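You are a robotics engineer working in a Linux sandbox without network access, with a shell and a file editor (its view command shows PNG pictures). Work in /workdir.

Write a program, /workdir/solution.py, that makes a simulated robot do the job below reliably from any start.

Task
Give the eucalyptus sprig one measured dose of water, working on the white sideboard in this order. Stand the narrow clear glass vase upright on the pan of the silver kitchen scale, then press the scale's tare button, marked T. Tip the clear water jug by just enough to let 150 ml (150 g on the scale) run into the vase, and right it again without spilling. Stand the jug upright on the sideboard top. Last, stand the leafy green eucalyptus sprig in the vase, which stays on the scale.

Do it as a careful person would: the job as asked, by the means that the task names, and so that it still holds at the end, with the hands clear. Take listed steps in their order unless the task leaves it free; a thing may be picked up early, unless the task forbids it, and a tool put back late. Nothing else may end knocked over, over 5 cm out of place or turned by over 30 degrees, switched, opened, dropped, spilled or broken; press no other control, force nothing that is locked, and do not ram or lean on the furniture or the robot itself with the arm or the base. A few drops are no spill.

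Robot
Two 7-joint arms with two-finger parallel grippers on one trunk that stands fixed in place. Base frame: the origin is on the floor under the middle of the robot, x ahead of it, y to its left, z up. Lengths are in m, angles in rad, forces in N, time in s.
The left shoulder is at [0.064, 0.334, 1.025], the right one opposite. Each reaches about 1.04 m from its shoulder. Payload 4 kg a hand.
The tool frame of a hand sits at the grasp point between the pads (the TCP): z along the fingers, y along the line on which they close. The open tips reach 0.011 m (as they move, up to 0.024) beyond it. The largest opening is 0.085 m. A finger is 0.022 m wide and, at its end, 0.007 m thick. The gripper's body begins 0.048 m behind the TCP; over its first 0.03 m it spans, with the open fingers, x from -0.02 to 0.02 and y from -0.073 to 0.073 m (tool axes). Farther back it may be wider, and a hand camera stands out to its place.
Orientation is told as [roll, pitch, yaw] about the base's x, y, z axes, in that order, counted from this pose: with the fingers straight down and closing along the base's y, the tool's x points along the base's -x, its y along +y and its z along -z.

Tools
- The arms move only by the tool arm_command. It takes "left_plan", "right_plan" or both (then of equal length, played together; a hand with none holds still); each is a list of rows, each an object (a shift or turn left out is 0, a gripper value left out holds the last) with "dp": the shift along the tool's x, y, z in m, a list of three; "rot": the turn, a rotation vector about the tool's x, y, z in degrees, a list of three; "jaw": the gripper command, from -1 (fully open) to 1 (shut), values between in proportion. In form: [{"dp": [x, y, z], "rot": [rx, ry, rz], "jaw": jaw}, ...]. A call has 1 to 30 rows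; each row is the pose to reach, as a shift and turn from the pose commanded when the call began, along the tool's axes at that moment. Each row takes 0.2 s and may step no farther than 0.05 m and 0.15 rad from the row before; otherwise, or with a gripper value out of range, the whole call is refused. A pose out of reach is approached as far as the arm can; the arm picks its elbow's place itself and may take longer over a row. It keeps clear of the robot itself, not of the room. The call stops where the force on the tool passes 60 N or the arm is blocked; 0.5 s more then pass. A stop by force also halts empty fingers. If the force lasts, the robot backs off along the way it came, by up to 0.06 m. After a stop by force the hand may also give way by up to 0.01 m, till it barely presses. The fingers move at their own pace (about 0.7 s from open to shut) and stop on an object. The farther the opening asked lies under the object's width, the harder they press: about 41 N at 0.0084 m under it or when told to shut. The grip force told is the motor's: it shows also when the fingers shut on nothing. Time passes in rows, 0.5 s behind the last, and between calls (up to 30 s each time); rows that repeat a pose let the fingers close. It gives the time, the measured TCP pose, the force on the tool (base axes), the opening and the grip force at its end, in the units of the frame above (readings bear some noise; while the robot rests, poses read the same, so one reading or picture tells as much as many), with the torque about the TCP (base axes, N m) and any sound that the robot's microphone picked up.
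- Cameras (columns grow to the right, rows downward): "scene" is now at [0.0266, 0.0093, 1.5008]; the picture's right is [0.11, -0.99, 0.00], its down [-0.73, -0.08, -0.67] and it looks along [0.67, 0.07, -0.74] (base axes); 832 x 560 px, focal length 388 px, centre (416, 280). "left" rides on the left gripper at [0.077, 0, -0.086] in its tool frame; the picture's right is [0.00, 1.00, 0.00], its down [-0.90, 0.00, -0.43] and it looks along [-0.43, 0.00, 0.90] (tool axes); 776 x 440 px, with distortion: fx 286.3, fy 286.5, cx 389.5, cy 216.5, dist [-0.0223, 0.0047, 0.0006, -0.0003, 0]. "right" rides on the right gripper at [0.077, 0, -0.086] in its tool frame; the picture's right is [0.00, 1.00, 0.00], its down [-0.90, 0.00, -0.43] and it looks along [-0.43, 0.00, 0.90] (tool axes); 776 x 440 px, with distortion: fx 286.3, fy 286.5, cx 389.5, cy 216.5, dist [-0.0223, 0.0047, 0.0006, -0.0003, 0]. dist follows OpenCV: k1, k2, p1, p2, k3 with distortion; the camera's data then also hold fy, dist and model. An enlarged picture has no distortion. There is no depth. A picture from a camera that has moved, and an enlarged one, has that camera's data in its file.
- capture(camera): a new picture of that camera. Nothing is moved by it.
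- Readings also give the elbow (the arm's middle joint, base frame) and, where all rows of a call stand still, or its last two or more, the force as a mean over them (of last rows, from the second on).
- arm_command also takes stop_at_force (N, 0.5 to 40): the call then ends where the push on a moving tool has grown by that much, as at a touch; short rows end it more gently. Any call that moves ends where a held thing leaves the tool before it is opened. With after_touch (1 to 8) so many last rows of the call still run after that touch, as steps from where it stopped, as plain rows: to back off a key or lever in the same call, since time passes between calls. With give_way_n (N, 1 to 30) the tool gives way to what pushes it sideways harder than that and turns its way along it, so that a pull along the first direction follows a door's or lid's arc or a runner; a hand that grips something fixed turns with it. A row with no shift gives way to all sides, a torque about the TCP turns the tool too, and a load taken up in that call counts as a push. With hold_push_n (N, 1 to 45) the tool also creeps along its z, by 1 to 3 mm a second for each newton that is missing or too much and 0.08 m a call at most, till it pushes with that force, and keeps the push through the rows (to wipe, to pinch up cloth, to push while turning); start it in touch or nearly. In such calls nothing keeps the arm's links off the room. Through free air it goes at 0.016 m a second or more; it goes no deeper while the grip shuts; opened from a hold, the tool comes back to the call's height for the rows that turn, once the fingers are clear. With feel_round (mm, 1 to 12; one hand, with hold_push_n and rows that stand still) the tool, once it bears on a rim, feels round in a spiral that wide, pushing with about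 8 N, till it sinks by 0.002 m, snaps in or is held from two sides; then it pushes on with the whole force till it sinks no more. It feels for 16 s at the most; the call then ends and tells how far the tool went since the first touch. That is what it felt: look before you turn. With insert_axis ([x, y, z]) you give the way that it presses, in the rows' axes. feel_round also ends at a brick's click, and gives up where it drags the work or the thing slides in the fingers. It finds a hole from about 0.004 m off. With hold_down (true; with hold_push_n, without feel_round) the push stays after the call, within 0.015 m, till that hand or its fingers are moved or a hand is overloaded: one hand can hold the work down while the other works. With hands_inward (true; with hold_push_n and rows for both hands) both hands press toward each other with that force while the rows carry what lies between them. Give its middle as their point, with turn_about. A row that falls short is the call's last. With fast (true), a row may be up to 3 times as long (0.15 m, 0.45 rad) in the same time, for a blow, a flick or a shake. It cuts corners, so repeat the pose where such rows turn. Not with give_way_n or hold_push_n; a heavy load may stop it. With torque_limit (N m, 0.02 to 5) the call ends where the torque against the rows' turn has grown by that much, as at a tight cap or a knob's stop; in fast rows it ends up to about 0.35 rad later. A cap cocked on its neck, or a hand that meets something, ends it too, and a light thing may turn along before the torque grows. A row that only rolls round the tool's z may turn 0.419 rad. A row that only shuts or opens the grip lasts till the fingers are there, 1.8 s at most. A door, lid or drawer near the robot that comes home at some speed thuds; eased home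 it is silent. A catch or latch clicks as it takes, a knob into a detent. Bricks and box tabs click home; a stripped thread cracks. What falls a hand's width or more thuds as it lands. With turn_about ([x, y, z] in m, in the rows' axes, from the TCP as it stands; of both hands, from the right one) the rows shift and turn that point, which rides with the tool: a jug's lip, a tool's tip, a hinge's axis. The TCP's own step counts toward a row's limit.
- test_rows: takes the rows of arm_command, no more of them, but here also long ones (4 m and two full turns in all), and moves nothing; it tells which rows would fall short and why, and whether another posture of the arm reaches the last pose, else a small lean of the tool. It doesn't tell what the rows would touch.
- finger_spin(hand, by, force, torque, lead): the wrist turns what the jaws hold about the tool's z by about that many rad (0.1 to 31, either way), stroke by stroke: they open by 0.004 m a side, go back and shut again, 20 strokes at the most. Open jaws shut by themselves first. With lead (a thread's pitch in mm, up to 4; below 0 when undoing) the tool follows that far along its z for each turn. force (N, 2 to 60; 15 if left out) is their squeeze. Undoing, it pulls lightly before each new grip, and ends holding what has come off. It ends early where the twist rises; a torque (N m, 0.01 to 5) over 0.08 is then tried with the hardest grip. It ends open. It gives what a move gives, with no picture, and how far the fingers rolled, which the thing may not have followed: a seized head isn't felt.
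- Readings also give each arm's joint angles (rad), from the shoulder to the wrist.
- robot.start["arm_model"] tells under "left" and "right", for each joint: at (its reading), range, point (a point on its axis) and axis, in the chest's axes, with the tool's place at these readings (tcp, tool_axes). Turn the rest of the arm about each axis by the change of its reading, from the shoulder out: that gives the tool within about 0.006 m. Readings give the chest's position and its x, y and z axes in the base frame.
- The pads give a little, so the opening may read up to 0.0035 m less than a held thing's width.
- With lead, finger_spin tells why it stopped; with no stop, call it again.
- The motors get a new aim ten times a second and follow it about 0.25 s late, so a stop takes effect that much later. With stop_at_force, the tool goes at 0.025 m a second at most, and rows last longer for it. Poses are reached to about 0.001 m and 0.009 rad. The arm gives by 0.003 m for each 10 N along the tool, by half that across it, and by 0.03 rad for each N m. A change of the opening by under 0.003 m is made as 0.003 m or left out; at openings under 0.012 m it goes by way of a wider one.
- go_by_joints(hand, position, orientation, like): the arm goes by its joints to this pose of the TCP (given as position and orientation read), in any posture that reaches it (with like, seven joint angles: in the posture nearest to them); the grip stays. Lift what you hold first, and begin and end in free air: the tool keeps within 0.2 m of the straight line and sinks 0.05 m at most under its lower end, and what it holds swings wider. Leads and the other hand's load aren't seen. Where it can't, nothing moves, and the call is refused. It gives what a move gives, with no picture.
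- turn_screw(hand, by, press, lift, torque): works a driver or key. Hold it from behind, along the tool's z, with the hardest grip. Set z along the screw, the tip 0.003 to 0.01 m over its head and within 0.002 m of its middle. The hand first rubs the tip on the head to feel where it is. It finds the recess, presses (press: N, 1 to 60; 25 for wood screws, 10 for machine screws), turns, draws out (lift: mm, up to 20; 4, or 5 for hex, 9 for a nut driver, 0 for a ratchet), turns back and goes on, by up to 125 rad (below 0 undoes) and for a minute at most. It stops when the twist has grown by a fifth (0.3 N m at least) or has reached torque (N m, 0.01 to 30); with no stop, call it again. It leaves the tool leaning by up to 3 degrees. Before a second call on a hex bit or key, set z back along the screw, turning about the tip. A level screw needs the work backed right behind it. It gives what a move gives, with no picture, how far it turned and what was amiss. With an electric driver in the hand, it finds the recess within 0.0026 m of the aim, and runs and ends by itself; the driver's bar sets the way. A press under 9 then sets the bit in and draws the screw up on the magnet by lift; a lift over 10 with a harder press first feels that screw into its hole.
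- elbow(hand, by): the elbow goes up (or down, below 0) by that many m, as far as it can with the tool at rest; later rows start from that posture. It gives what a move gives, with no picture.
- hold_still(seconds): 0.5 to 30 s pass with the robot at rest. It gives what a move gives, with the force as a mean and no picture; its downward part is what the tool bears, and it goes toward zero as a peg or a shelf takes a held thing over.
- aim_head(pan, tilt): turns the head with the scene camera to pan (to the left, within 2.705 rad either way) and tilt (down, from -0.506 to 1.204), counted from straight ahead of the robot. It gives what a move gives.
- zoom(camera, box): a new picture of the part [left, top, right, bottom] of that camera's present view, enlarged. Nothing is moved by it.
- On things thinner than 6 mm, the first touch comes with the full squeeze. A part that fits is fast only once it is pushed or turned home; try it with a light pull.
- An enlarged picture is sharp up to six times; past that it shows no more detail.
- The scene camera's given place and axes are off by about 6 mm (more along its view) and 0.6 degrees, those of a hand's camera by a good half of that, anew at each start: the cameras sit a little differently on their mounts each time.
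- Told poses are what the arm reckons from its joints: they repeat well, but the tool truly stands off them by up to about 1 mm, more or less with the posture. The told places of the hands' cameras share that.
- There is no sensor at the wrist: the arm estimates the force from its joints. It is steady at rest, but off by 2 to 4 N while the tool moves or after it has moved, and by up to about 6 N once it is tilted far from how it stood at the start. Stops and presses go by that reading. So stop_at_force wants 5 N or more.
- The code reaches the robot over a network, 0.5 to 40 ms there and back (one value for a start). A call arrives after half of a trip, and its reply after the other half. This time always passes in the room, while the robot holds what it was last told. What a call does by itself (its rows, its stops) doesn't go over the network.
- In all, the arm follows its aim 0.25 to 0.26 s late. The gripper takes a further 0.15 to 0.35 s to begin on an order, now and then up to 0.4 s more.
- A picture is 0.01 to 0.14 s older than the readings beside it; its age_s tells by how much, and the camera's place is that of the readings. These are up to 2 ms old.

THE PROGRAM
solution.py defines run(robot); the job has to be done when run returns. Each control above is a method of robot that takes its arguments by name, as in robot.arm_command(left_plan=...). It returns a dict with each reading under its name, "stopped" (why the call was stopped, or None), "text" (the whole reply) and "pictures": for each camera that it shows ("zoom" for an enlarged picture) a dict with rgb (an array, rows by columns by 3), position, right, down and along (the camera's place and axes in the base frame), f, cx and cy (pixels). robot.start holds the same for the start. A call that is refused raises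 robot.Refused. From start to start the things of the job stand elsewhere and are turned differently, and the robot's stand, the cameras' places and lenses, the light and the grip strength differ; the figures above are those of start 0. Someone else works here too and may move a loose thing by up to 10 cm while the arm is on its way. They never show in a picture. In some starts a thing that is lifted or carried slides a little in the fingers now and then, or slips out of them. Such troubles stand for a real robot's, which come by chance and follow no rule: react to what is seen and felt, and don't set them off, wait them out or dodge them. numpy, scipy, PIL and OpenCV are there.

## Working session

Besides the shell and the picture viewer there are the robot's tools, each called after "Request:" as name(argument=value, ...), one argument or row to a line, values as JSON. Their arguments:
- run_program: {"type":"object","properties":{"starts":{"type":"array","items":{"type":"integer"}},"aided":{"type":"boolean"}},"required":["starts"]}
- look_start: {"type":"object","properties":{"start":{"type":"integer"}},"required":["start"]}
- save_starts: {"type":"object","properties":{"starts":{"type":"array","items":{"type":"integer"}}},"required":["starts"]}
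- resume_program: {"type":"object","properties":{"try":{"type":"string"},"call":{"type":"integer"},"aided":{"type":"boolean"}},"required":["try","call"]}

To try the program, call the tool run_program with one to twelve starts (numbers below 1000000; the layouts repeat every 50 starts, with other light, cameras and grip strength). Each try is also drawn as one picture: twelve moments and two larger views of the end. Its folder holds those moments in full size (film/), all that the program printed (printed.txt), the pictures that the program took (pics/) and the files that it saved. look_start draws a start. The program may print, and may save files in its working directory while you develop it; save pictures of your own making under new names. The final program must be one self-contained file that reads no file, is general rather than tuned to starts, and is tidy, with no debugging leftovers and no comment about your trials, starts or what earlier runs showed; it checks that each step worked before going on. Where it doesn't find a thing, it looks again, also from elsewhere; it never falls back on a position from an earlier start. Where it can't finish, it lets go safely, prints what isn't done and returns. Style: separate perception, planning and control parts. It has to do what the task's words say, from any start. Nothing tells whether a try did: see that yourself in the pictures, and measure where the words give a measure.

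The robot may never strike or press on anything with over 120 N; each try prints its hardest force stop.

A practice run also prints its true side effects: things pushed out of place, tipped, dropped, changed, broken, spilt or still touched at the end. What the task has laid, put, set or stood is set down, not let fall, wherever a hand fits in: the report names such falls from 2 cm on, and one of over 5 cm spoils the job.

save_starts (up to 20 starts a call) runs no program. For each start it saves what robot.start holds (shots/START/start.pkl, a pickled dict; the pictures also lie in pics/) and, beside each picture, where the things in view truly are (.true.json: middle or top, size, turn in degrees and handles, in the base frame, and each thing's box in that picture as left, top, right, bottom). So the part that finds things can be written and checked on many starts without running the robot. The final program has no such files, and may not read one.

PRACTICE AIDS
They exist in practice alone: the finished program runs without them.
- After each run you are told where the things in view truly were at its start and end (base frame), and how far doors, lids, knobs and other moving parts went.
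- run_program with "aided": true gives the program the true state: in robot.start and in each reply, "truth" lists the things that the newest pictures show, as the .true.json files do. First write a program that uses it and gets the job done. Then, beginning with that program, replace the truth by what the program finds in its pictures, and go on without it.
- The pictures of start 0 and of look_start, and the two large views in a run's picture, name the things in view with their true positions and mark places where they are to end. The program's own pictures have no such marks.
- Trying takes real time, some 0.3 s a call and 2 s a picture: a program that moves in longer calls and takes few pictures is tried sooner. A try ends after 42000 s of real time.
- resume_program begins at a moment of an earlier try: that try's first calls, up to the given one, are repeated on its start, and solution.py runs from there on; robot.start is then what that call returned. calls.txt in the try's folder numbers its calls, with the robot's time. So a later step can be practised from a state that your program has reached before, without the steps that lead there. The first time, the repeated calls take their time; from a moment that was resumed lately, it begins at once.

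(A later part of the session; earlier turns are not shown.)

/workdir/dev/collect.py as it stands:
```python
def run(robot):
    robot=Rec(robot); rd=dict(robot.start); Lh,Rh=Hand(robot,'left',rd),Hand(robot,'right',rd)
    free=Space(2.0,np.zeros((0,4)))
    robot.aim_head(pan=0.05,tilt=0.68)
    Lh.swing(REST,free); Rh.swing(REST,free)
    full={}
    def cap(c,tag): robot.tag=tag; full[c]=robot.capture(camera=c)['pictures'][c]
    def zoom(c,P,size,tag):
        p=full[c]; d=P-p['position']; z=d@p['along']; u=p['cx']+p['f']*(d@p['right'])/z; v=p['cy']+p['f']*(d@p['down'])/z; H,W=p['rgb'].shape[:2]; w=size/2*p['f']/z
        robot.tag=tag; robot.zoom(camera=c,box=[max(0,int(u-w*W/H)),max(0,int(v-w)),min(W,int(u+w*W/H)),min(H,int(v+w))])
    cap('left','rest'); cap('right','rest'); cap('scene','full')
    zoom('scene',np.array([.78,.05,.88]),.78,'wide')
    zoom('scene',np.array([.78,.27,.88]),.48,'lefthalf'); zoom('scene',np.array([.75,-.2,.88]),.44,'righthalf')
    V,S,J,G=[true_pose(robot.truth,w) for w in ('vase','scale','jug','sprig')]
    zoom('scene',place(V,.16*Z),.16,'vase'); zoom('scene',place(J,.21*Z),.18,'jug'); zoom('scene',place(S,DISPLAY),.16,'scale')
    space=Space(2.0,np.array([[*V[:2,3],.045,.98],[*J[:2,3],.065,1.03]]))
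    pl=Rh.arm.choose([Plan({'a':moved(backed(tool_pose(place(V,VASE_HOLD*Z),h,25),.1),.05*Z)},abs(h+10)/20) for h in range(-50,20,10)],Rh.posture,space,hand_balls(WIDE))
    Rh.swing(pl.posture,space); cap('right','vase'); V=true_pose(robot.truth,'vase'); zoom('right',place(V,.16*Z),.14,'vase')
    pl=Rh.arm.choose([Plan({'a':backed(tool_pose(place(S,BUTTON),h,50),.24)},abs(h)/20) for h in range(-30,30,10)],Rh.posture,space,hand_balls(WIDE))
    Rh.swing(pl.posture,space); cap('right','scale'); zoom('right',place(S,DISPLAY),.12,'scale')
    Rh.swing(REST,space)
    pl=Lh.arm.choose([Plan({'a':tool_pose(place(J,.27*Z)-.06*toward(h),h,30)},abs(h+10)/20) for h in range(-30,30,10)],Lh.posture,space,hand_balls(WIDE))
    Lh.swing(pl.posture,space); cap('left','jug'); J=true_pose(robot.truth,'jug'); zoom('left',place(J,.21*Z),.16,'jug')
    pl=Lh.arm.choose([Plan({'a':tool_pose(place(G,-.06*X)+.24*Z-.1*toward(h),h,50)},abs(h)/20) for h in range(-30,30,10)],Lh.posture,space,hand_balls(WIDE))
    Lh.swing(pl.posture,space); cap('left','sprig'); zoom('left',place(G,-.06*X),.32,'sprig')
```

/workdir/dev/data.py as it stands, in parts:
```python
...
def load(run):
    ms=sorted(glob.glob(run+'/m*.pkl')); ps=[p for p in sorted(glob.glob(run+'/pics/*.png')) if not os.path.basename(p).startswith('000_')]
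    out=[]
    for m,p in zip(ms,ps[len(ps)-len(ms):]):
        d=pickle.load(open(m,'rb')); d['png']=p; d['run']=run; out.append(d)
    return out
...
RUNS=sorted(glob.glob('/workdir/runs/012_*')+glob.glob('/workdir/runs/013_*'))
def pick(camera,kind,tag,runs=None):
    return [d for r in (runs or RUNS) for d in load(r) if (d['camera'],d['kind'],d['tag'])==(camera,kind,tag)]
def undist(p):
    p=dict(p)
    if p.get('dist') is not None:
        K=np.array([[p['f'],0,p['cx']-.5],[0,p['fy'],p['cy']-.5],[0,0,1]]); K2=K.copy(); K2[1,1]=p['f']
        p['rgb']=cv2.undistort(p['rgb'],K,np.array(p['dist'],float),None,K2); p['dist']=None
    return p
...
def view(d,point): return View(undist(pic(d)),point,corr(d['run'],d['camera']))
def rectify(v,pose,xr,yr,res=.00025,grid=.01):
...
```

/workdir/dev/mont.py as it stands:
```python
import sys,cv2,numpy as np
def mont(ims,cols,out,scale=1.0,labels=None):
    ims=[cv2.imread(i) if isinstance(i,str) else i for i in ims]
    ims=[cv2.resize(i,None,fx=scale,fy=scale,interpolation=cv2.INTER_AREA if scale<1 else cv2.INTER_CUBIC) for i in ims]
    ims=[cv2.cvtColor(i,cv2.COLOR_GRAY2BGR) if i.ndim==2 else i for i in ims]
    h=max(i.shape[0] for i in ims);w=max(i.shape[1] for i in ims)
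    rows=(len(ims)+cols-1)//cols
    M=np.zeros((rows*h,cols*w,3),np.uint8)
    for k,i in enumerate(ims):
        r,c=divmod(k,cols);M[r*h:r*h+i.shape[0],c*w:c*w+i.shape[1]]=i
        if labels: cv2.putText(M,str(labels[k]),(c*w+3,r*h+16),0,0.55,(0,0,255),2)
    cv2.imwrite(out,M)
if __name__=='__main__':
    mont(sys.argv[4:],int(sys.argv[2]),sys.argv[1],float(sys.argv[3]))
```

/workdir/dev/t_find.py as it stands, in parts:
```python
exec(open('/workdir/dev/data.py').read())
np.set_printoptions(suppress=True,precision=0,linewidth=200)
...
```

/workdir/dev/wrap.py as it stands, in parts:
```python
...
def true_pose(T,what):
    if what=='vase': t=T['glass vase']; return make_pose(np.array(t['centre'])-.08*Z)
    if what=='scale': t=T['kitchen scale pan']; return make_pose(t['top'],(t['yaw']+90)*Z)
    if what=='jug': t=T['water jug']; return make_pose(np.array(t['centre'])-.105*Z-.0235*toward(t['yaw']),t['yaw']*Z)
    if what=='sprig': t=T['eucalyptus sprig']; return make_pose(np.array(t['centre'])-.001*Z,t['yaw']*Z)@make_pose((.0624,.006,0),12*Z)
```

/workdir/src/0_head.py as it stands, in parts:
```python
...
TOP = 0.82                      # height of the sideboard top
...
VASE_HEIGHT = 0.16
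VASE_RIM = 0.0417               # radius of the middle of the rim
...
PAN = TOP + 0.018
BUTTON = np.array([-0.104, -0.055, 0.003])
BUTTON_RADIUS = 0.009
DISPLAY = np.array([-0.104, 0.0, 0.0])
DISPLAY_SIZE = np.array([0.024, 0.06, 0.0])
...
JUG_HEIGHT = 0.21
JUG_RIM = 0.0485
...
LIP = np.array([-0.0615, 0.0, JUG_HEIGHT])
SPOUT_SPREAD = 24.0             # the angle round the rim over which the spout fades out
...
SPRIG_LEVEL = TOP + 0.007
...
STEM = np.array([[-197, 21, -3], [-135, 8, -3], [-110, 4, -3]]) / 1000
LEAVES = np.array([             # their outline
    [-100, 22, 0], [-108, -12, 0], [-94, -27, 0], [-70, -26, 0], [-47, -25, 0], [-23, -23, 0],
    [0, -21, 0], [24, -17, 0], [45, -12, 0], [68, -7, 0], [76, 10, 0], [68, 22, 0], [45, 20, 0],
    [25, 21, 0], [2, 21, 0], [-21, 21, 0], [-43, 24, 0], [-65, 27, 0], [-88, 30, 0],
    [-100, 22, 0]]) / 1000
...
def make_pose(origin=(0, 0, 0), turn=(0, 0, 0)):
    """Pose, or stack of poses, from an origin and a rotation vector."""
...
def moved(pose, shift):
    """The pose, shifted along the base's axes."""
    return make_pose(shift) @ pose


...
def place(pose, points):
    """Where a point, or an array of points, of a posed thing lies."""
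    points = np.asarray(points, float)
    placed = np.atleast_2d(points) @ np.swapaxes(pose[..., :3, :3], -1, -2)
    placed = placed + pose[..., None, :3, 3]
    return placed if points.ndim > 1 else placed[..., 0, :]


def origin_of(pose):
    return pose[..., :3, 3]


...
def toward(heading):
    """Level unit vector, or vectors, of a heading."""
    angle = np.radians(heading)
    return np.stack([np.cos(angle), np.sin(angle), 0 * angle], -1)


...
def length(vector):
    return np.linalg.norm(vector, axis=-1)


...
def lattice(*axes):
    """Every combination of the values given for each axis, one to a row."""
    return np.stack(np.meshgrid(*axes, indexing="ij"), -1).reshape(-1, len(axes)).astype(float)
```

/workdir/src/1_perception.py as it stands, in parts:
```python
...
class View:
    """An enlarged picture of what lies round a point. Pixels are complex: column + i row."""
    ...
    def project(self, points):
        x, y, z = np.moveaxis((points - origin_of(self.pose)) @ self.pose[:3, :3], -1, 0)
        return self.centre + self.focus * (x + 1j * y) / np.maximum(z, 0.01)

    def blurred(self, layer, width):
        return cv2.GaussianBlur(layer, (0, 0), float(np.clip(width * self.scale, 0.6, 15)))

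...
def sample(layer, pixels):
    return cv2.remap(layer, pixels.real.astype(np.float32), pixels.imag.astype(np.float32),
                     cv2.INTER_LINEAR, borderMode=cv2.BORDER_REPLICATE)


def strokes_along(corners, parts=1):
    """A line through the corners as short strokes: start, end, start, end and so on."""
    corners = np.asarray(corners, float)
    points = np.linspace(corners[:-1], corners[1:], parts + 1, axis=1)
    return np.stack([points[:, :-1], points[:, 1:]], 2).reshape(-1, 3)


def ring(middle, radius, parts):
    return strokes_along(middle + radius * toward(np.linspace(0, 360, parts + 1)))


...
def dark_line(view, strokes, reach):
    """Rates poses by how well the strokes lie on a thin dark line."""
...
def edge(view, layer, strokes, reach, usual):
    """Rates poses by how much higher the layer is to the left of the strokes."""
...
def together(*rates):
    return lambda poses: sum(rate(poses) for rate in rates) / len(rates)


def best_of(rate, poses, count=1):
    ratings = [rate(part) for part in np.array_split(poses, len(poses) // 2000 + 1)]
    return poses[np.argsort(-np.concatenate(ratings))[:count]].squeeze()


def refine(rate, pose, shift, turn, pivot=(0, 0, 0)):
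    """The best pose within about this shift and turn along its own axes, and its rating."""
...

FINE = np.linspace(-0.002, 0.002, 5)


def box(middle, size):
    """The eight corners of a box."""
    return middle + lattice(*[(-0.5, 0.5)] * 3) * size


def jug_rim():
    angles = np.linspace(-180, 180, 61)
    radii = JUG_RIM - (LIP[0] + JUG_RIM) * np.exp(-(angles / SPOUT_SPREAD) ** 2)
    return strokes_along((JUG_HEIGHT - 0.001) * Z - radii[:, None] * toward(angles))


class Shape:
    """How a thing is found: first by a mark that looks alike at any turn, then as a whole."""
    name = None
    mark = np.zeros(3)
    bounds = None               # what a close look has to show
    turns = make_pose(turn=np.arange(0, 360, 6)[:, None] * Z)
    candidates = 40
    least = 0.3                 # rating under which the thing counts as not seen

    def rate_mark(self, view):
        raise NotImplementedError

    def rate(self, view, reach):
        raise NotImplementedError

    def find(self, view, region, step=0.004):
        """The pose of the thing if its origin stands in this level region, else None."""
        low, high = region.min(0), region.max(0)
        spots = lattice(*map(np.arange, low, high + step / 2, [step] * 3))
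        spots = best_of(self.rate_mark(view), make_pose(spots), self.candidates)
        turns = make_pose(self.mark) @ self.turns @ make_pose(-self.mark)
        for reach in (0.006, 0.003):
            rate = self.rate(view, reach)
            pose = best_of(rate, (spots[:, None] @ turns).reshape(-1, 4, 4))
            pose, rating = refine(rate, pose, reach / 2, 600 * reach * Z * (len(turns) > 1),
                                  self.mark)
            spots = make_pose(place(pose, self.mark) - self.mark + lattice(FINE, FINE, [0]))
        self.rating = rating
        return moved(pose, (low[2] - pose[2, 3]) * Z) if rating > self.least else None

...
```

```bash
cd /workdir; python3 - <<'EOF'
s=open('src/1_perception.py').read()
a=s.index("FINE = np")
s=s[:a]+'''def box(middle, size):
    """The eight corners of a box."""
    return middle + lattice(*[(-0.5, 0.5)] * 3) * size


def filled(corners, step):
    """Points all through the upright box round these corners."""
    return lattice(*map(np.arange, corners.min(0), corners.max(0) + step / 2, [step] * 3))


class Shape:
    """How a thing is found: first by a mark that looks alike at any turn, then as a whole."""
    name = None
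    level = TOP                 # height of its origin
    mark = np.zeros(3)
    bounds = None               # what a close look has to show
    turns = make_pose(turn=np.arange(0, 360, 6)[:, None] * Z)
    candidates = 40             # so many places of the mark are tried at every turn
    reaches = (0.006, 0.003)    # how far beside the outline each round of the search looks
    least = 0.33                # rating under which the thing counts as not seen

    def rate_mark(self, view, reach):
        raise NotImplementedError

    def rate(self, view, reach):
        raise NotImplementedError

    def find(self, view, region):
        """The pose of the thing if its origin is in this level region, else None."""
        turns = make_pose(self.mark) @ self.turns @ make_pose(-self.mark)
        spots = filled(region, 0.004)
        for reach in self.reaches:
            likely = best_of(self.rate_mark(view, reach), make_pose(spots), self.candidates)
            rate = self.rate(view, reach)
            pose = best_of(rate, (likely[:, None] @ turns).reshape(-1, 4, 4))
            pose, rating = refine(rate, pose, reach / 2, 3 * Z * (len(turns) > 1), self.mark)
            spots = filled(box(place(pose, self.mark) - self.mark, 0.012), 0.001)
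        self.rating = rating
        return moved(pose, (region[0, 2] - pose[2, 3]) * Z) if rating > self.least else None


class Vase(Shape):
    """Clear glass hardly shows, but its rim is a dark line."""
    name = "vase"
    mark = (VASE_HEIGHT - 0.001) * Z
    bounds = box(mark, (0.09, 0.09, 0))
    turns = make_pose()[None]

    def rate_mark(self, view, reach):
        return dark_line(view, ring(self.mark, VASE_RIM, 24), reach)

    def rate(self, view, reach):
        return dark_line(view, ring(self.mark, VASE_RIM, 48), reach)


class Jug(Shape):
    """Found by its rim; the spout tells where the handle is."""
    name = "jug"
    mark = (JUG_HEIGHT - 0.001) * Z
    bounds = box(mark, (0.13, 0.13, 0))
    least = 0.38

    def rate_mark(self, view, reach):
        return dark_line(view, ring(self.mark, JUG_RIM, 24), reach)

    def rate(self, view, reach):
        angles = np.linspace(-180, 180, 61)
        radii = JUG_RIM - (LIP[0] + JUG_RIM) * np.exp(-(angles / SPOUT_SPREAD) ** 2)
        return dark_line(view, strokes_along(self.mark - radii[:, None] * toward(angles)), reach)


class Scale(Shape):
    """Found by its black button and the green display beside it."""
    name = "scale"
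    level = PAN
    mark = BUTTON * (1, 1, 0.2)
    bounds = box(DISPLAY - 0.017 * Y, (0.03, 0.1, 0))
    candidates = 150
    reaches = (0.005,)
    least = 0.5

    def rate_mark(self, view, reach):
        return edge(view, -view.light, ring(self.mark, BUTTON_RADIUS, 12), reach / 3, 0.4)

    def rate(self, view, reach):
        frame = strokes_along(box(DISPLAY, DISPLAY_SIZE)[[0, 4, 6, 2, 0]], 8)
        return together(self.rate_mark(view, reach),
                        edge(view, view.green, frame, reach / 4, 0.04))


class Sprig(Shape):
    """Found by its green leaves and dark stem, lying on either face."""
    name = "sprig"
    level = SPRIG_LEVEL
    bounds = box(-0.06 * X, (0.28, 0.07, 0))
    turns = np.vstack([Shape.turns, Shape.turns @ make_pose(turn=180 * X)])
    candidates = 600
    reaches = (0.004,)
    least = 0.38

    def rate_mark(self, view, reach):
        green = view.blurred(view.green, reach)
        beside = ring(self.mark, 0.05, 6)[::2]
        return lambda poses: np.median(
            sample(green, view.project(place(poses, [self.mark])))
            - sample(green, view.project(place(poses, beside))), axis=-1)

    def rate(self, view, reach):
        outline = strokes_along(LEAVES, 2)
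        return together(edge(view, view.green, outline, reach, 0.08),
                        edge(view, -view.light, outline, reach, 0.4),
                        dark_line(view, strokes_along(STEM, 5), 1.5 * reach))


VASE, JUG, SCALE, SPRIG = Vase(), Jug(), Scale(), Sprig()


'''
open('src/1_perception.py','w').write(s)
EOF
python3 dev/t_find.py jug scale sprig | grep -v "^\[\[\|^ \[ *0\.  *0\.  *0\.  *0\."; ls runs/006_start21/*.pkl | xargs -n1 basename | tr '\n' ' '; python3 -c "
import pickle
for f in ['d76','r76']:
    d=pickle.load(open('/workdir/runs/006_start21/'+f+'.pkl','rb')); print(type(d), len(d), [type(x) for x in d][:3], list(d[0])[:3] if not isinstance(d,dict) else d.keys())
" | cut -c1-300
```

```text
jug scene zoom wide 0.36s
 [-12.   2. -18.  -3.   9.  -1. -11.  -1.  -3.  -8.  12.  -8.  -3. -11.]
 [ -1.  -1.   1.   2.   2.  -3.   1.  -1.  -3.  -3.   0.  -0.  -1.   0.]
 [ 66.  70.  59.  71.  75.  63.  78.  67.  67.  65.  62.  73.  71.  68.]]
absent [ 9. 20. 22. 20. 30. 20. 29. 23. 12. 13. 12. 19. 20. 12.]
jug left zoom jug 0.15s
 [-1.  0. -1. -0.  0.  0. -1. -0.  1. -1.  0.  0. -1.]
 [-1. -1. -1. -1.  0. -3. -0.  2. -3.  0.  1. -0. -0.]
 [81. 70. 72. 78. 78. 69. 81. 76. 77. 78. 75. 75. 77.]]
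jug left capture jug 0.11s
 [-1.  1. -1. -0.  0.  0. -1.  0.  1. -1.  0.  0. -1.]
 [-1.  0. -1. -1.  0. -2. -0.  2. -2.  0.  1.  0. -0.]
 [78. 67. 66. 76. 75. 66. 80. 73. 74. 74. 70. 69. 74.]]
scale scene zoom wide 0.23s
 [-11.   4. -19.  -3.   4.  -2. -12.  -2.  -3.  -6.  13.  -8.  -3.  -8.]
 [  0.  -1.  -1.  -0.   1.  -1.  -0.  -1.  -0.  -1.  -0.  -0.  -1.  -1.]
 [ 60.  61.  59.  61.  63.  59.  62.  61.  61.  60.  60.  63.  61.  60.]]
absent [39. 43. 38. 44. 41. 40. 43. 36. 38. 41. 41. 44. 41. 40.]
scale right zoom scale 0.14s
 [-1. -0. -2. -0. -0. -2.  0. -1.  1. -2. -1. -2. -2.]
 [56. 56. 56. 56. 56. 55. 56. 56. 56. 56. 56. 56. 56.]]
scale right capture scale 0.08s
 [-1.  0. -2. -1.  0. -2.  0. -1.  1. -1. -1. -2. -2.]
 [57. 58. 57. 58. 57. 57. 57. 59. 57. 58. 58. 57. 56.]]
sprig scene zoom wide 1.18s
 [-18.   8. -17.   3.   6.   3. -11.  -2.   2. -11.  14.  -9.  -4. -14.]
 [ -1.  -1.  -1.  -1.  -0.  -2.   0.  -0.  -1.  -2.  -2.  -1.  -1.  -1.]
 [ 55.  54.  53.  56.  57.  54.  56.  55.  55.  53.  54.  57.  55.  55.]]
absent [22. 25. 27. 22. 24. 35. 25. 26. 26. 32. 24. 25. 29. 31.]
sprig left zoom sprig 0.43s
 [-1.  2. -5.  2.  0.  2. -0. -0.  3. -2. -1.  0. -0.]
 [-0. -1. -0. -1. -1. -1.  0. -0. -1. -1.  0. -0. -0.]
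 [57. 55. 55. 56. 57. 56. 57. 56. 56. 55. 56. 56. 56.]]
sprig left capture sprig 0.52s
 [-1.  5. -5.  3.  0.  1. -0. -0.  3. -3.  1.  0.  0.]
 [-0. -1. -0. -1. -0. -1.  0. -0. -1. -1. -1. -0. -0.]
 [57. 53. 54. 55. 56. 55. 57. 55. 55. 53. 55. 54. 56.]]
d60_0.pkl d64_0.pkl d68_0.pkl d72_0.pkl d72_1.pkl d72_2.pkl d76_0.pkl d76_1.pkl d76_2.pkl d78_0.pkl d78_1.pkl d78_2.pkl d80_0.pkl d80_1.pkl d80_2.pkl d82_0.pkl d82_1.pkl d82_2.pkl d84_0.pkl d84_1.pkl d84_2.pkl d86_0.pkl d86_1.pkl d86_2.pkl d88_0.pkl d88_1.pkl d88_2.pkl d90_0.pkl d90_1.pkl d90_2.pkl d92_0.pkl d92_1.pkl d92_2.pkl d99_0.pkl r60.pkl r64.pkl r68.pkl r72.pkl r76.pkl r78.pkl r80.pkl r82.pkl r84.pkl r86.pkl r88.pkl r90.pkl r92.pkl Traceback (most recent call last):
  File "<string>", line 4, in <module>
    d=pickle.load(open('/workdir/runs/006_start21/'+f+'.pkl','rb')); print(type(d), len(d), [type(x) for x in d][:3], list(d[0])[:3] if not isinstance(d,dict) else d.keys())
                  ~~~~^^^^^^^^^^^^^^^^^^^^^^^^^^^^^^^^^^^^^^^^^^^^
FileNotFoundError: [Errno 2] No such file or directory: '/workdir/runs/006_start21/d76.pkl'
```

```bash
cd /workdir; cat > /tmp/a.py <<'EOF'
exec(open('/workdir/dev/data.py').read())
ims=[];lab=[]
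for f in sorted(glob.glob('runs/006_start21/[dr][6-9]*.pkl'))+glob.glob('runs/005_start21/disp*.pkl'):
    d=pickle.load(open(f,'rb'))
    p=d if 'rgb' in d else d.get('pic') or d
    if 'rgb' not in p: print(f,d.keys()); break
    c=np.array([.75,-.05,PAN]); v=View(undist(p),c+DISPLAY); b=SCALE.find(v,box(c,(.4,.4,0)))
    if b is None: print(f,SCALE.rating); continue
    ims.append(rectify(v,b@make_pose(DISPLAY,-90*Z),(-.034,.034),(-.015,.015),grid=0)); lab.append(f.split('/')[-1][:-4])
mont(ims,7,'dev/v/a.png',1,lab)
EOF
python3 /tmp/a.py | cut -c1-200
```

```text
runs/006_start21/d60_0.pkl 0.32221508
runs/006_start21/d64_0.pkl 0.3220545
runs/006_start21/d68_0.pkl 0.32285115
runs/006_start21/d72_0.pkl 0.29418513
runs/006_start21/d72_1.pkl 0.29360184
runs/006_start21/d72_2.pkl 0.2945037
runs/006_start21/d76_0.pkl 0.30993363
runs/006_start21/d76_1.pkl 0.2830314
runs/006_start21/d76_2.pkl 0.3067471
runs/006_start21/d78_0.pkl 0.3173962
runs/006_start21/d78_1.pkl 0.31742716
runs/006_start21/d78_2.pkl 0.3189717
runs/006_start21/d80_0.pkl 0.32126272
runs/006_start21/d80_1.pkl 0.31219935
runs/006_start21/d80_2.pkl 0.3159781
runs/006_start21/d82_0.pkl 0.30501568
runs/006_start21/d82_1.pkl 0.30740252
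runs/006_start21/d82_2.pkl 0.305989
runs/006_start21/d84_0.pkl 0.3120308
runs/006_start21/d84_1.pkl 0.30781704
runs/006_start21/d84_2.pkl 0.31306636
runs/006_start21/d86_0.pkl 0.31255454
runs/006_start21/d86_1.pkl 0.3066918
runs/006_start21/d86_2.pkl 0.31019837
runs/006_start21/d88_0.pkl 0.3023257
runs/006_start21/d88_1.pkl 0.30155048
runs/006_start21/d88_2.pkl 0.30325386
runs/006_start21/d90_0.pkl 0.30357873
runs/006_start21/d90_1.pkl 0.30651826
runs/006_start21/d90_2.pkl 0.28180003
runs/006_start21/d92_0.pkl 0.2826029
runs/006_start21/d92_1.pkl 0.28307554
runs/006_start21/d92_2.pkl 0.2833719
runs/006_start21/d99_0.pkl 0.3152663
runs/005_start21/disp1.pkl 0.37402362
```

View /workdir/dev/v/a.png

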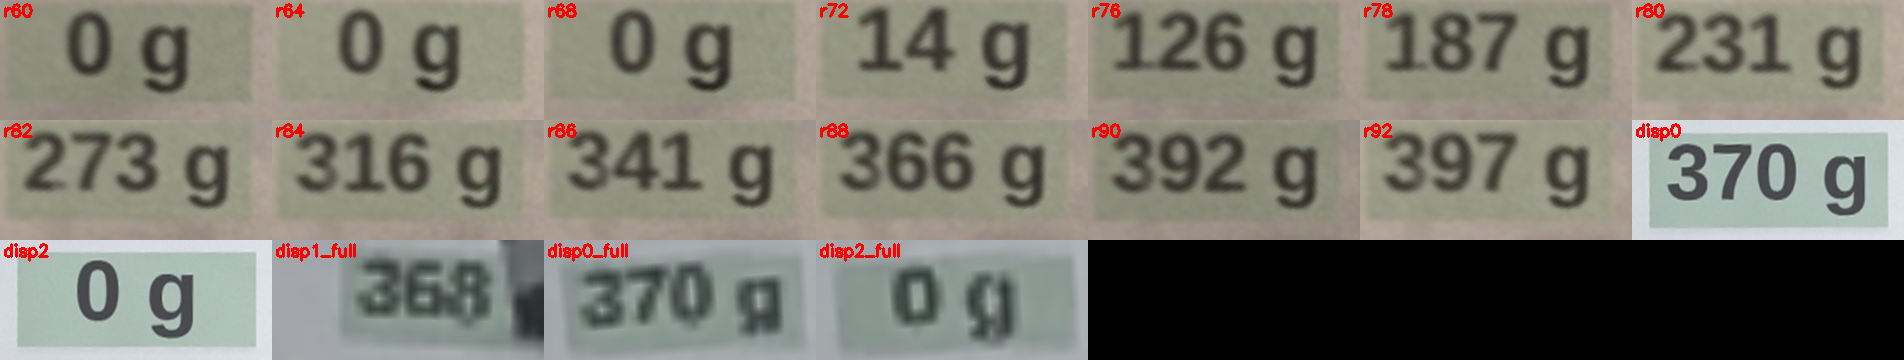

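```bash
cd /workdir; cat >> src/1_perception.py <<'EOF'
# ======================================================================================
# Perception: the display
# ======================================================================================

DOT = 0.000275                  # size of a pixel of the straightened display
CELL = (40, 55)                 # width and height of a digit's cell in these pixels
UNIT = 65                       # width of the " g" behind the digits
SIGNS = "0123456789-"
FONT = """
"""


def standard(cells):
    """Pictures of signs as vectors with zero mean and unit length."""
    cells = np.reshape(cells, (len(cells), -1)).astype(float)
    cells -= cells.mean(1, keepdims=True)
    return cells / (length(cells)[:, None] + 1e-9)


def digit_cells(view, scale):
    """Small pictures of the signs before the unit; none if the text doesn't show in full."""
    scale, _ = refine(SCALE.rate_display(view, 0.003), scale, 0.002, Z, DISPLAY)
    rows, columns = DOT * np.mgrid[-40:41, -103:104][..., None]
    face = sample(view.blurred(view.light, DOT / 2),
                  view.project(place(scale, DISPLAY - rows * X - columns * Y)))
    darkest, paper = np.percentile(face, (2, 70))
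    ink = np.clip((paper - face) / max(paper - darkest, 0.2), 0, 1)
    inked = np.flatnonzero((ink > 0.5).sum(0) > 3)
    if not len(inked) or abs(inked[0] + inked[-1] - ink.shape[1]) > 16:
        return []
    top = np.argmax((ink > 0.5).sum(1) > 5)
    ink = np.pad(ink, ((2, CELL[1]), (CELL[0], 0)))
    ends = range(inked[-1] - UNIT, inked[0] + 8, -CELL[0])[::-1]
    return [cv2.resize(ink[top:top + CELL[1], end:end + CELL[0]], None, fx=0.2, fy=0.2,
                       interpolation=cv2.INTER_AREA) for end in ends]


def read_display(view, scale):
    """The grams that the display shows, or None."""
    cells = digit_cells(view, scale)
    if not cells:
        return None
    shades = [[" .:+#".find(mark) for mark in line.strip("|")] for line in FONT.split("\n")[1:-1]]
    likeness = standard(cells) @ standard(np.hsplit(np.array(shades), len(SIGNS))).T
    text = "".join(SIGNS[index] for index in likeness.argmax(1))
    if likeness.max(1).min() < 0.75 or not text.removeprefix("-").isdigit():
        return None
    return int(text)


EOF
python3 - <<'EOF'
s=open('/workdir/src/1_perception.py').read()
s=s.replace('''    def rate(self, view, reach):
        frame = strokes_along(box(DISPLAY, DISPLAY_SIZE)[[0, 4, 6, 2, 0]], 8)
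        return together(self.rate_mark(view, reach),
                        edge(view, view.green, frame, reach / 4, 0.04))
''','''    def rate_display(self, view, reach):
        frame = strokes_along(box(DISPLAY, DISPLAY_SIZE)[[0, 4, 6, 2, 0]], 8)
        return edge(view, view.green, frame, reach / 4, 0.04)

    def rate(self, view, reach):
        return together(self.rate_mark(view, reach), self.rate_display(view, reach))
''')
open('/workdir/src/1_perception.py','w').write(s)
EOF
cat > dev/font.py <<'EOF'
def write_font(S):
    import re
    minus=np.zeros((11,8)); minus[6,4:]=.8; minus[7,4:]=.8
    G=np.hstack([np.mean(S[c],0) if c in S else minus for c in SIGNS])
    txt='\n'.join('|'+''.join(' .:+#'[int(round(min(1,x*1.05)*4))] for x in r)+'|' for r in G)
    s=open('/workdir/src/1_perception.py').read(); s=re.sub(r'FONT = """.*?"""','FONT = """\n'+txt+'\n"""',s,flags=re.S); open('/workdir/src/1_perception.py','w').write(s); print(txt); print({c:len(v) for c,v in S.items()})
EOF
cat > /tmp/a.py <<'EOF'
exec(open('/workdir/dev/data.py').read()); exec(open('/workdir/dev/font.py').read())
S={}
lab={'r60':'0','r72':'14','r76':'126','r78':'187','r80':'231','r82':'273','r84':'316','r86':'341','r88':'366','r90':'392','r92':'397'}
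for k,t in lab.items():
    p=pickle.load(open(f'runs/006_start21/{k}.pkl','rb')); c=np.array([.75,-.05,PAN]); v=View(undist(p),c+DISPLAY); b=SCALE.find(v,box(c,(.4,.4,0)))
    cs=digit_cells(v,b); print(k,len(cs),end='; ')
    if len(cs)==len(t):
        for ch,ce in zip(t,cs): S.setdefault(ch,[]).append(ce)
ims=[]
for k,t in {'d72_1':'54','d76_0':'125','d76_1':'157','d80_1':'252','d86_1':'356','d88_1':'382'}.items():
    p=pickle.load(open(f'runs/006_start21/{k}.pkl','rb')); v=View(p,place(b,DISPLAY)); g=np.arange(-.03,.03,.001)
    b2=best_of(SCALE.rate_display(v,.004),b@make_pose(lattice(g,g,[0]))); ims.append(rectify(v,b2@make_pose(DISPLAY,-90*Z),(-.034,.034),(-.015,.015),res=DOT,grid=0))
    cs=digit_cells(v,b2); print(k,len(cs),end='; ')
    if len(cs)==len(t):
        for ch,ce in zip(t,cs):
            if ch=='5': S.setdefault(ch,[]).append(ce)
mont(ims,6,'dev/v/a.png'); write_font(S)
EOF
python3 /tmp/a.py | cut -c1-200
```

```text
r60 1; r72 2; r76 3; r78 3; r80 3; r82 3; r84 3; r86 3; r88 3; r90 3; r92 3; d72_1 0; d76_0 3; d76_1 3; d80_1 3; d86_1 4; d88_1 4; | .:::.    ..:.    .:::.   .:::.    .:::.    ....  ..:::. .::::::  .:
|.+++++: ..:+++.  .++++#:..+++##:   :+#+.    .... .:+++#:..++++## .++++#: .+++++:        |
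|:+:.:#+...:+++. .:+:.:#+.:+:.:#+  .:##+.+++++.:+..++..::. ...:++ :+:.:#+.:#:.:#+        |
|++. .+#....:++.  ... .++ ... .++ .::+#+.:...:.:+.:#+.....   .:+: :#:..++.+#: .+#        |
|++. .+#:  ..++.     .:#+   .:++:..:::++.:   ...:.:#+:++..   .++. .+#+++:.+#:..+#        |
|++. .+#:  ..++.    .:++.   .+#+..::.:++.::::.....:#+:+#+.  .++:  .+#+##: :##:+##        |
|++. .+#:  ..++.   .:++.     .:+::::.:++:+++++....:#+..+#.  .++.  :+:.:#+ .:+++##    ++++|
|++. .+#:. ..++.  .:++.   ..  .:++++++##+.  ++:...:#:  :#.  :#:  .+#: .+#. ....++    ++++|
|+#: .##....:++...:##:....:+:..:::::++##+   :+:....++..+#. .+#:  .+#:..+#..::.:#+        |
|:#+:+#+...++#++:.+###++: :##+++:....:++:.  ++:.:..:#++#+. .++.  .:##++++ .+###+:        |
|.+###+:...:::::. .:::::.  .:+:..    .::.+::++.::.  .:::.  .::.  ...:++:.  .:::.         |
{'0': 1, '1': 6, '4': 2, '2': 4, '6': 4, '8': 1, '7': 3, '3': 7, '9': 2, '5': 3}
```

View /workdir/dev/v/a.png

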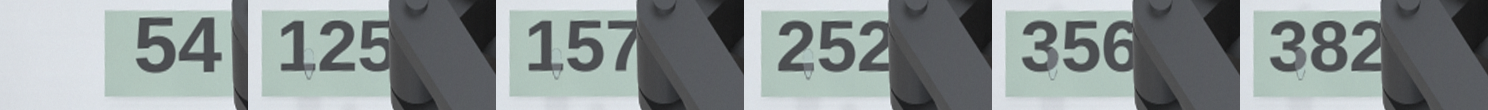

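```bash
cd /workdir; sed -i 's/^UNIT = 65 /UNIT = 59 /' src/1_perception.py; cat > /tmp/a.py <<'EOF'
exec(open('/workdir/dev/data.py').read()); exec(open('/workdir/dev/font.py').read())
S={}
c=np.array([.75,-.05,PAN])
p=pickle.load(open(f'runs/005_start21/disp0.pkl','rb')); v=View(undist(p),c+DISPLAY); b=SCALE.find(v,box(c,(.4,.4,0)))
for ch,ce in zip('370',digit_cells(v,b)): S.setdefault(ch,[]).append(ce)
for k,t in {'d72_1':'54','d72_2':'69','d72_0':'14','d76_0':'x2x','d76_1':'x5x','d80_1':'x5x','d86_1':'x5x','d88_1':'x8x','d78_0':'x8x','d78_1':'x1x','d80_0':'x3x','d76_2':'x7x','d82_2':'x0x','d82_1':'x9x'}.items():
    p=pickle.load(open(f'runs/006_start21/{k}.pkl','rb')); v=View(p,place(b,DISPLAY))
    rows, columns = DOT * np.mgrid[-40:41, -103:104][..., None]
    face = sample(view_l:=v.blurred(v.light, DOT / 2), v.project(place(b, DISPLAY - rows * X - columns * Y)))[:,:115]
    darkest, paper = np.percentile(face, (2, 70)); ink = np.clip((paper - face) / max(paper - darkest, 0.2), 0, 1); top=np.argmax((ink>.5).sum(1)>5)-2
    for i,ch in enumerate(t):
        x=103-(40*len(t)+64)//2+40*i
        if ch!='x': S.setdefault(ch,[]).append(cv2.resize(ink[top:top+55,x:x+40],(8,11),interpolation=cv2.INTER_AREA))
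write_font(S)
EOF
python3 /tmp/a.py | cut -c1-200; cat > /tmp/b.py <<'EOF'
exec(open('/workdir/dev/data.py').read())
for f in sorted(glob.glob('runs/006_start21/r[6-9]*.pkl'))+glob.glob('runs/005_start21/disp*.pkl'):
    p=pickle.load(open(f,'rb')); c=np.array([.75,-.05,PAN]); v=View(undist(p),c+DISPLAY); b=SCALE.find(v,box(c,(.4,.4,0)))
    if b is not None: print(read_display(v,b),end=' '); bb=b
for f in sorted(glob.glob('runs/006_start21/d[6-9]*.pkl')): print(read_display(View(pickle.load(open(f,'rb')),c),bb),end=' ')
for a in (('scene','zoom','scale'),('right','zoom','scale'),('right','capture','scale'),('scene','zoom','righthalf')):
  print()
  for d in pick(*a):
    T=true_pose(d['truth'],'scale'); v=view(d,place(T,DISPLAY)); b=SCALE.find(v,box(origin_of(T),(.1,.1,0))); t=time.time(); print(read_display(v,b),end=' ')
print(time.time()-t)
EOF
python3 /tmp/b.py
```

```text
|  :++.    .::     :++:   .:++:      ::: .::::::  .:::   .::::::.  :::.    :+:.          |
| +####: .+##+    +####+ .#####+    :##+ :##++++ .#####  :######. +#++#+ .#####:         |
|.#+  ## :++#+   :#+  ##.:#: .##   .###+ :#:     ##..+#:      +# :#+  ##.+#+ .##         |
|:#:  +#.. .#+    .   +#. .   ##   +#:#+ :#: .   #+          :#: :#+  +#.+#.  +#.        |
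|:#:  +#.  .#+       :#+   .:+#:  :#::#+ :#+##+: #:.::.     .#+   +#::#: +#:  +#:        |
|:#:  +#:  .#+      :##.   .##+. .#+ :#+ :#+::#+.######.    +#.   :####. :#+.:##:        |
|:#:  +#.  .#+     +#+.     ..##.+#. .#+ ..  .+#:##. +#+   .#+   :#+  +#..+##++#:    ++++|
|.#:  +#.  .#+. . +#+    .:   +#.#+::+##: .   +#:#+  .##   :#:   +#:  :#:  .. +#.    ++++|
| ##..#+   :#+. ..##.... +#+..##.########:+: .##.#+  .#+   +#.   :#:  +#..:: .##         |
| :####. .+##+++.:######:.+####+     :#+ .+++##: ##:.+#:   ##    .##++#+ .##++#:         |
|  .::.  :++++++ .......   .::.      .#+ ..:::.  .####+    ::      :::.   :+++:          |
{'3': 2, '7': 2, '0': 2, '5': 4, '4': 2, '6': 1, '9': 2, '1': 2, '2': 1, '8': 2}
None None None None 125 187 231 273 315 341 388 392 397 370 None None None None None None None None None None None None None None None None None None None None None None None None None None None None None None None None None None None None None None 
None None None None None None None None None None None None None None 
None None None None None None None None None None None None None 
None None None None None None None None None None None None None 
None None None None None None None None None None None None None None 0.010648250579833984
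```

```bash
cd /workdir; python3 - <<'EOF'
s=open('src/1_perception.py').read()
s=s[:s.index('def standard(cells)')]+'''def sign_cells(view, scale):
    """The ink of each sign before the unit, with a margin; none if the text is partly hidden."""
    scale, _ = refine(SCALE.rate_display(view, 0.003), scale, 0.002, Z, DISPLAY)
    rows, columns = DOT * np.mgrid[-40:41, -103:104][..., None]
    face = sample(view.blurred(view.light, DOT),
                  view.project(place(scale, DISPLAY - rows * X - columns * Y)))
    darkest, paper = np.percentile(face, (2, 70))
    ink = np.clip((paper - face) / max(paper - darkest, 0.2), 0, 1).astype(np.float32)
    inked = np.flatnonzero((ink > 0.5).sum(0) > 3)
    if not len(inked) or abs(inked[0] + inked[-1] - ink.shape[1]) > 14:
        return []
    top = np.argmax((ink > 0.5).sum(1) > 5)
    ink = np.pad(ink, ((7, CELL[1]), (CELL[0] + 6, 0)))
    return [ink[top:top + CELL[1] + 10, end:end + CELL[0] + 12]
            for end in range(inked[-1] - UNIT, inked[0] + 10, -CELL[0])[::-1]]


def read_display(view, scale):
    """The grams that the display shows, or None."""
    shades = [[" .:+#".find(mark) for mark in line.strip("|")] for line in FONT.strip().split("\\n")]
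    signs = [cv2.resize(sign, CELL) for sign in np.hsplit(np.float32(shades), len(SIGNS))]
    text = ""
    for cell in sign_cells(view, scale):
        likeness = [cv2.matchTemplate(cell, sign, cv2.TM_CCOEFF_NORMED).max() for sign in signs]
        text += SIGNS[np.argmax(likeness)] if max(likeness) > 0.8 else "?"
    return int(text) if text.removeprefix("-").isdigit() else None


'''
open('src/1_perception.py','w').write(s)
s=open('dev/font.py').read()
s+='''
def centred(c):
    n,l,st,_=cv2.connectedComponentsWithStats((c>.5).astype(np.uint8)); k=1+np.argmax(st[1:,4]); x,y,w,h=st[k,:4]
    c=c*cv2.dilate((l==k).astype(np.uint8),np.ones((5,5),np.uint8))
    return cv2.resize(cv2.getRectSubPix(np.pad(c,10).astype(np.float32),(40,55),(10+x+w/2-.5,10+y+h/2-.5)),(8,11),interpolation=cv2.INTER_AREA)
'''
open('dev/font.py','w').write(s)
s=open('/tmp/a.py').read()
s=s.replace("digit_cells(v,b)): S.setdefault(ch,[]).append(ce)","sign_cells(v,b)): S.setdefault(ch,[]).append(centred(ce))").replace("cv2.resize(ink[top:top+55,x:x+40],(8,11),interpolation=cv2.INTER_AREA)","centred(ink[:,x-8:x+48])").replace("np.mgrid[-40:41, -103:104]","np.mgrid[-55:41, -103:104]").replace("[:,:115]","[:,:125]").replace("(2, 70)","(8, 55)")
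open('/tmp/a.py','w').write(s)
EOF
python3 /tmp/a.py; python3 /tmp/b.py
```

```text
|  :++:    .++     .::.    .:::      ##+ .++++++   +##+. .::::::.  ::::   .+++:          |
| :####: .+###    +####+  +####+    +##+ .##++++  +#++## .######: +#++#+ .##+##+         |
|.#+  ## :#:##   .##..##..#+..##.  .#+#+ .#+     :#+  ::. ....+#..#+  +#.:#+  +#.        |
|.#+  +#... ##.  ...  +#. ..  +#.  #+:#+ .#+...  +#:         .#: .#+  +#.+#:  :#:        |
|:#:  :#:   ##.      .##.   .:#+  +#.:#+ :#####: +#:+##:     ##   +#::#+ :#:  +#:        |
|:#:  :#:   ##.     .##:    ##+. .#: :#+ :##::##.###++##.   :#:   :####: .##:+##+        |
|:#:  :#:   ##.    :##:     ..##.#+  :#+      :#:+#:  +#+   ##   .#+  +#. :##++#:    ++++|
|.#+  +#.   ##.   :##.   ...  :#:######## .   :#:+#:  :#+  :#+   :#:  :#:     :#:    ++++|
| ##..##    ##.  .##.    :#+. +#:+++++##+:#+ .+#::#+  +#:  +#:   :#+  +#:.++ .##.        |
| :####. :++##++::######: +#####.    .#+ .#####+  ##++##.  +#.    +#++#+ .+####:         |
|  .::.  :++++++:.::::::.  ::::      .#+  .:+:.   .+##+.   ::      ::::   .:++:          |
{'3': 2, '7': 2, '0': 2, '5': 4, '4': 2, '6': 1, '9': 2, '1': 2, '2': 1, '8': 2}
0 0 0 None 126 187 231 273 316 341 366 392 397 370 0 None 370 None None None None None None None None None None None None None None None None None None None None None None None None None None None None None None None None None None None 
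0 0 0 None None 0 None 0 0 0 0 0 0 0 
0 0 0 0 0 0 0 0 0 0 0 0 0 
0 0 None 0 0 0 0 0 0 0 0 0 0 
0 0 0 0 None 0 None 0 0 0 0 0 0 0 0.014184713363647461
```

```bash
cd /workdir; cat > /tmp/c.py <<'EOF'
exec(open('/workdir/dev/data.py').read())
shades = [[" .:+#".find(mark) for mark in line.strip("|")] for line in FONT.strip().split("\n")]
signs = [cv2.resize(sign, CELL) for sign in np.hsplit(np.float32(shades), len(SIGNS))]
ims=[]
def show(v,b):
    cs=sign_cells(v,b); print(len(cs),[np.sort([cv2.matchTemplate(c, s, cv2.TM_CCOEFF_NORMED).max() for s in signs])[-2:].round(2).tolist() for c in cs])
    b,_=refine(SCALE.rate_display(v, 0.003), b, 0.002, Z, DISPLAY); ims.append(rectify(v,b@make_pose(DISPLAY,-90*Z),(-.034,.034),(-.015,.015),grid=0))
p=pickle.load(open('runs/006_start21/r72.pkl','rb')); c=np.array([.75,-.05,PAN]); v=View(undist(p),c+DISPLAY); b=SCALE.find(v,box(c,(.4,.4,0))); show(v,b)
for d in pick('scene','zoom','scale')[2:7]:
    T=true_pose(d['truth'],'scale'); v=view(d,place(T,DISPLAY)); b=SCALE.find(v,box(origin_of(T),(.1,.1,0))); show(v,b)
mont(ims,6,'dev/v/a.png')
EOF
python3 /tmp/c.py
```

```text
2 [[0.36000001430511475, 0.5600000023841858], [0.6399999856948853, 0.9200000166893005]]
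1 [[0.75, 0.8100000023841858]]
1 [[0.75, 0.800000011920929]]
1 [[0.75, 0.7900000214576721]]
1 [[0.75, 0.800000011920929]]
1 [[0.7400000095367432, 0.7799999713897705]]
```

View /workdir/dev/v/a.png

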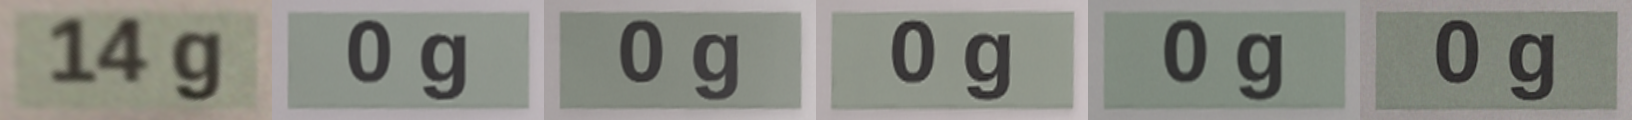

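```bash
cd /workdir; python3 - <<'EOF'
s=open('src/1_perception.py').read()
a=s.index("    inked = np.flatnonzero"); b=s.index("def read_display")
s=s[:a]+'''    left, top, width, height = cv2.boundingRect(cv2.medianBlur(np.uint8(ink > 0.5), 5))
    if not 45 < height < 78 or abs(2 * left + width - ink.shape[1]) > 14:
        return []
    text = cv2.resize(ink[top:top + height, left:left + width], (width * LINE // height, LINE))
    ends = range(text.shape[1] - UNIT, 10, -CELL[0])[::-1]
    text = np.pad(text, ((6, 0), (CELL[0] + 7, 0)))
    return [text[:CELL[1] + 8, end:end + CELL[0] + 14] for end in ends]


'''+s[b:]
s=s.replace('''UNIT = 59                       # width of the " g" behind the digits''','''UNIT = 62                       # width of the " g" behind the digits
LINE = 65                       # height of the text, down to the tail of the g''')
open('src/1_perception.py','w').write(s)
EOF
python3 /tmp/c.py | cut -c1-100; python3 /tmp/b.py
```

```text
2 [[0.6399999856948853, 0.8899999856948853], [0.41999998688697815, 0.8600000143051147]]
1 [[0.7300000190734863, 0.9200000166893005]]
1 [[0.7200000286102295, 0.9100000262260437]]
1 [[0.7300000190734863, 0.9100000262260437]]
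1 [[0.7400000095367432, 0.9200000166893005]]
1 [[0.7400000095367432, 0.9200000166893005]]
0 0 0 14 126 187 231 273 316 341 None 392 397 370 0 None None 0 None None None None None None None None None None None None None None None None None None None None None None None None None None None None None None None None None None 
0 0 0 0 0 0 0 0 0 0 0 0 0 0 
0 0 0 0 0 0 0 0 0 0 0 0 0 
0 0 0 0 0 0 0 0 0 0 0 0 0 
0 0 0 0 0 0 0 0 0 0 0 0 0 0 0.01578044891357422
```

```bash
cd /workdir; python3 - <<'EOF'
s=open('src/1_perception.py').read()
a=s.index("VASE, JUG, SCALE, SPRIG =");  a=s.index("\n",a)+3
s=s[:a]+'''def find_pads(view, tool):
    """The shift, along the camera's axes, that puts the open fingers where the view shows them."""
    sides = np.array([[(11, 43.5, -26.5), (11, 43.5, 8)], [(8, 42.5, 11), (-8, 42.5, 11)],
                      [(-11, 42.5, 7), (-11, 42.5, -26.5)], [(11, 49, -26.5), (11, 44, -26.5)]])
    pad = np.vstack([strokes_along(side / 1000, 7) for side in sides])
    pads = np.vstack([pad, pad[::-1] * (1, -1, 1)])
    shifts = make_pose(filled(box(0, 0.024), 0.002))
    seen = best_of(edge(view, -view.light, pads, 0.001, 0.2), tool @ shifts)
    seen, rating = refine(edge(view, -view.light, pads, 0.0004, 0.2), seen, 0.0015, 0)
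    return (origin_of(tool) - origin_of(seen)) @ view.pose[:3, :3] * (rating > 0.55)


def find_wall(view):
    """The x of the wall, from the dark gap behind the sideboard."""
    gap_line = strokes_along([-0.3 * Y, 0.3 * Y], 40)
    trials = lattice(np.arange(0.85, 1.25, 0.003), [0], [TOP], np.arange(-3, 3.1, 0.5))
    poses = make_pose(trials[:, :3], trials[:, 3:] * Z)
    return best_of(dark_line(view, gap_line, 0.012), poses)[0, 3]


def find_clutter(views, region):
    """Points of the dark or coloured things on the top: what no view shows to be white."""
    spots = filled(region, GRAIN)
    points = spots[:, None] + np.arange(0.025, 0.36, GRAIN)[:, None] * Z
    solid, witnesses = np.ones(points.shape[:2], bool), np.zeros(points.shape[:2])
    for view in views:
        top = view.project(spots)
        tint = view.colours - np.median(sample(view.colours, top[view.shows(top)][None]), 1)
        shade = tint.mean(-1)
        marked = np.uint8((shade < -0.6) | (length(tint - shade[..., None]) > 0.15))
        marked = cv2.dilate(cv2.erode(marked, np.ones((4, 4))), np.ones((13, 13)))
        pixels = view.project(points)
        solid &= (sample(marked, pixels) > 0) | ~view.shows(pixels)
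        witnesses += view.shows(pixels)
    solid &= witnesses > 1
    solid &= solid[:, :4].any(1, keepdims=True)
    return points[np.logical_or.accumulate(solid[:, ::-1], 1)[:, ::-1]]


'''+s[a:]
s=s.replace('''    def blurred(self, layer, width):''','''    def shows(self, pixels):
        rows, columns = self.light.shape
        return (np.abs(pixels.real / columns - 0.5) < 0.5) & (np.abs(pixels.imag / rows - 0.5) < 0.5)

    def blurred(self, layer, width):''')
s=s.replace("def box(middle, size):","GRAIN = 0.01                    # of the map of the other things on the top\n\n\ndef box(middle, size):")
open('src/1_perception.py','w').write(s)
EOF
cat > /tmp/a.py <<'EOF'
exec(open('/workdir/dev/data.py').read())
ims=[];lab=[]
for r in RUNS[:12]:
    c=np.array([.8,0,TOP]); ds=[pick('scene','capture','full',[r])[0],pick('left','capture','rest',[r])[0],pick('right','capture','rest',[r])[0]]
    T=ds[0]['truth']; sb=T['sideboard top']['top']; t=time.time()
    w=find_wall(view(pick('scene','zoom','wide',[r])[0],c))
    P=find_clutter([view(d,c) for d in ds],box(np.array([w-.22,-.05,TOP]),(.42,1.3,0))); print(round(w-sb[0],3),len(P),round(time.time()-t,2),end='; ')
    im=np.full((240,620,3),255,np.uint8); px=lambda p:(int((.65-p[1])*440),int((w+.02-p[0])*440))
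    for p in P: cv2.circle(im,px(p),2,tuple(int(x) for x in cv2.applyColorMap(np.uint8([[min(255,(p[2]-TOP)*700)]]),cv2.COLORMAP_JET)[0,0]),-1)
    for n,rad in (('glass vase',.042),('glue bottle',.03),('water jug',.06),('kitchen timer',.03),('press wheel',.09),('eucalyptus sprig',.01)):
        if n in T: cv2.circle(im,px(T[n]['centre']),int(rad*440),(0,0,0),1)
    cv2.line(im,px((0,sb[1]-.15)),px((2,sb[1]-.15)),(0,0,0),1); ims.append(im); lab.append(r[-2:])
mont(ims,3,'dev/v/a.png',1,lab)
EOF
python3 /tmp/a.py
```

```text
Still running in the background as job /tmp/bash_jobs.1000/3e3ca2196473 (pid 3145).
```

View /workdir/dev/v/a.png

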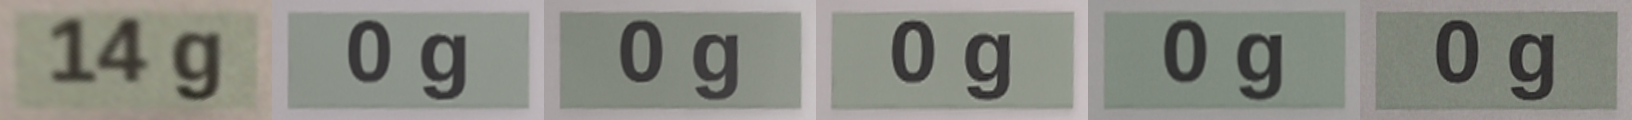

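```bash
cd /workdir; kill -- -$(cat /tmp/bash_jobs.1000/3e3ca2196473/pid); sed -i 's/tuple(int(x) for x in cv2.applyColorMap(np.uint8(\[\[min(255,(p\[2\]-TOP)\*700)\]\]),cv2.COLORMAP_JET)\[0,0\])/LUT[int(min(255,(p[2]-TOP)*700))]/; s/^ims=\[\];lab=\[\]/ims=[];lab=[];LUT=cv2.applyColorMap(np.arange(256,dtype=np.uint8)[None],cv2.COLORMAP_JET)[0].tolist()/' /tmp/a.py; timeout 100 python3 -u /tmp/a.py
```

```text
0.198 22162 0.3; 0.196 26985 0.28; 0.236 26655 0.27; 0.232 30127 0.26; 0.228 24438 0.24; 0.233 30956 0.25; 0.25 29829 0.27; 0.225 30861 0.28; 0.228 28256 0.29; 0.215 30782 0.27; 0.221 23980 0.27; 0.222 22579 0.26; 
```

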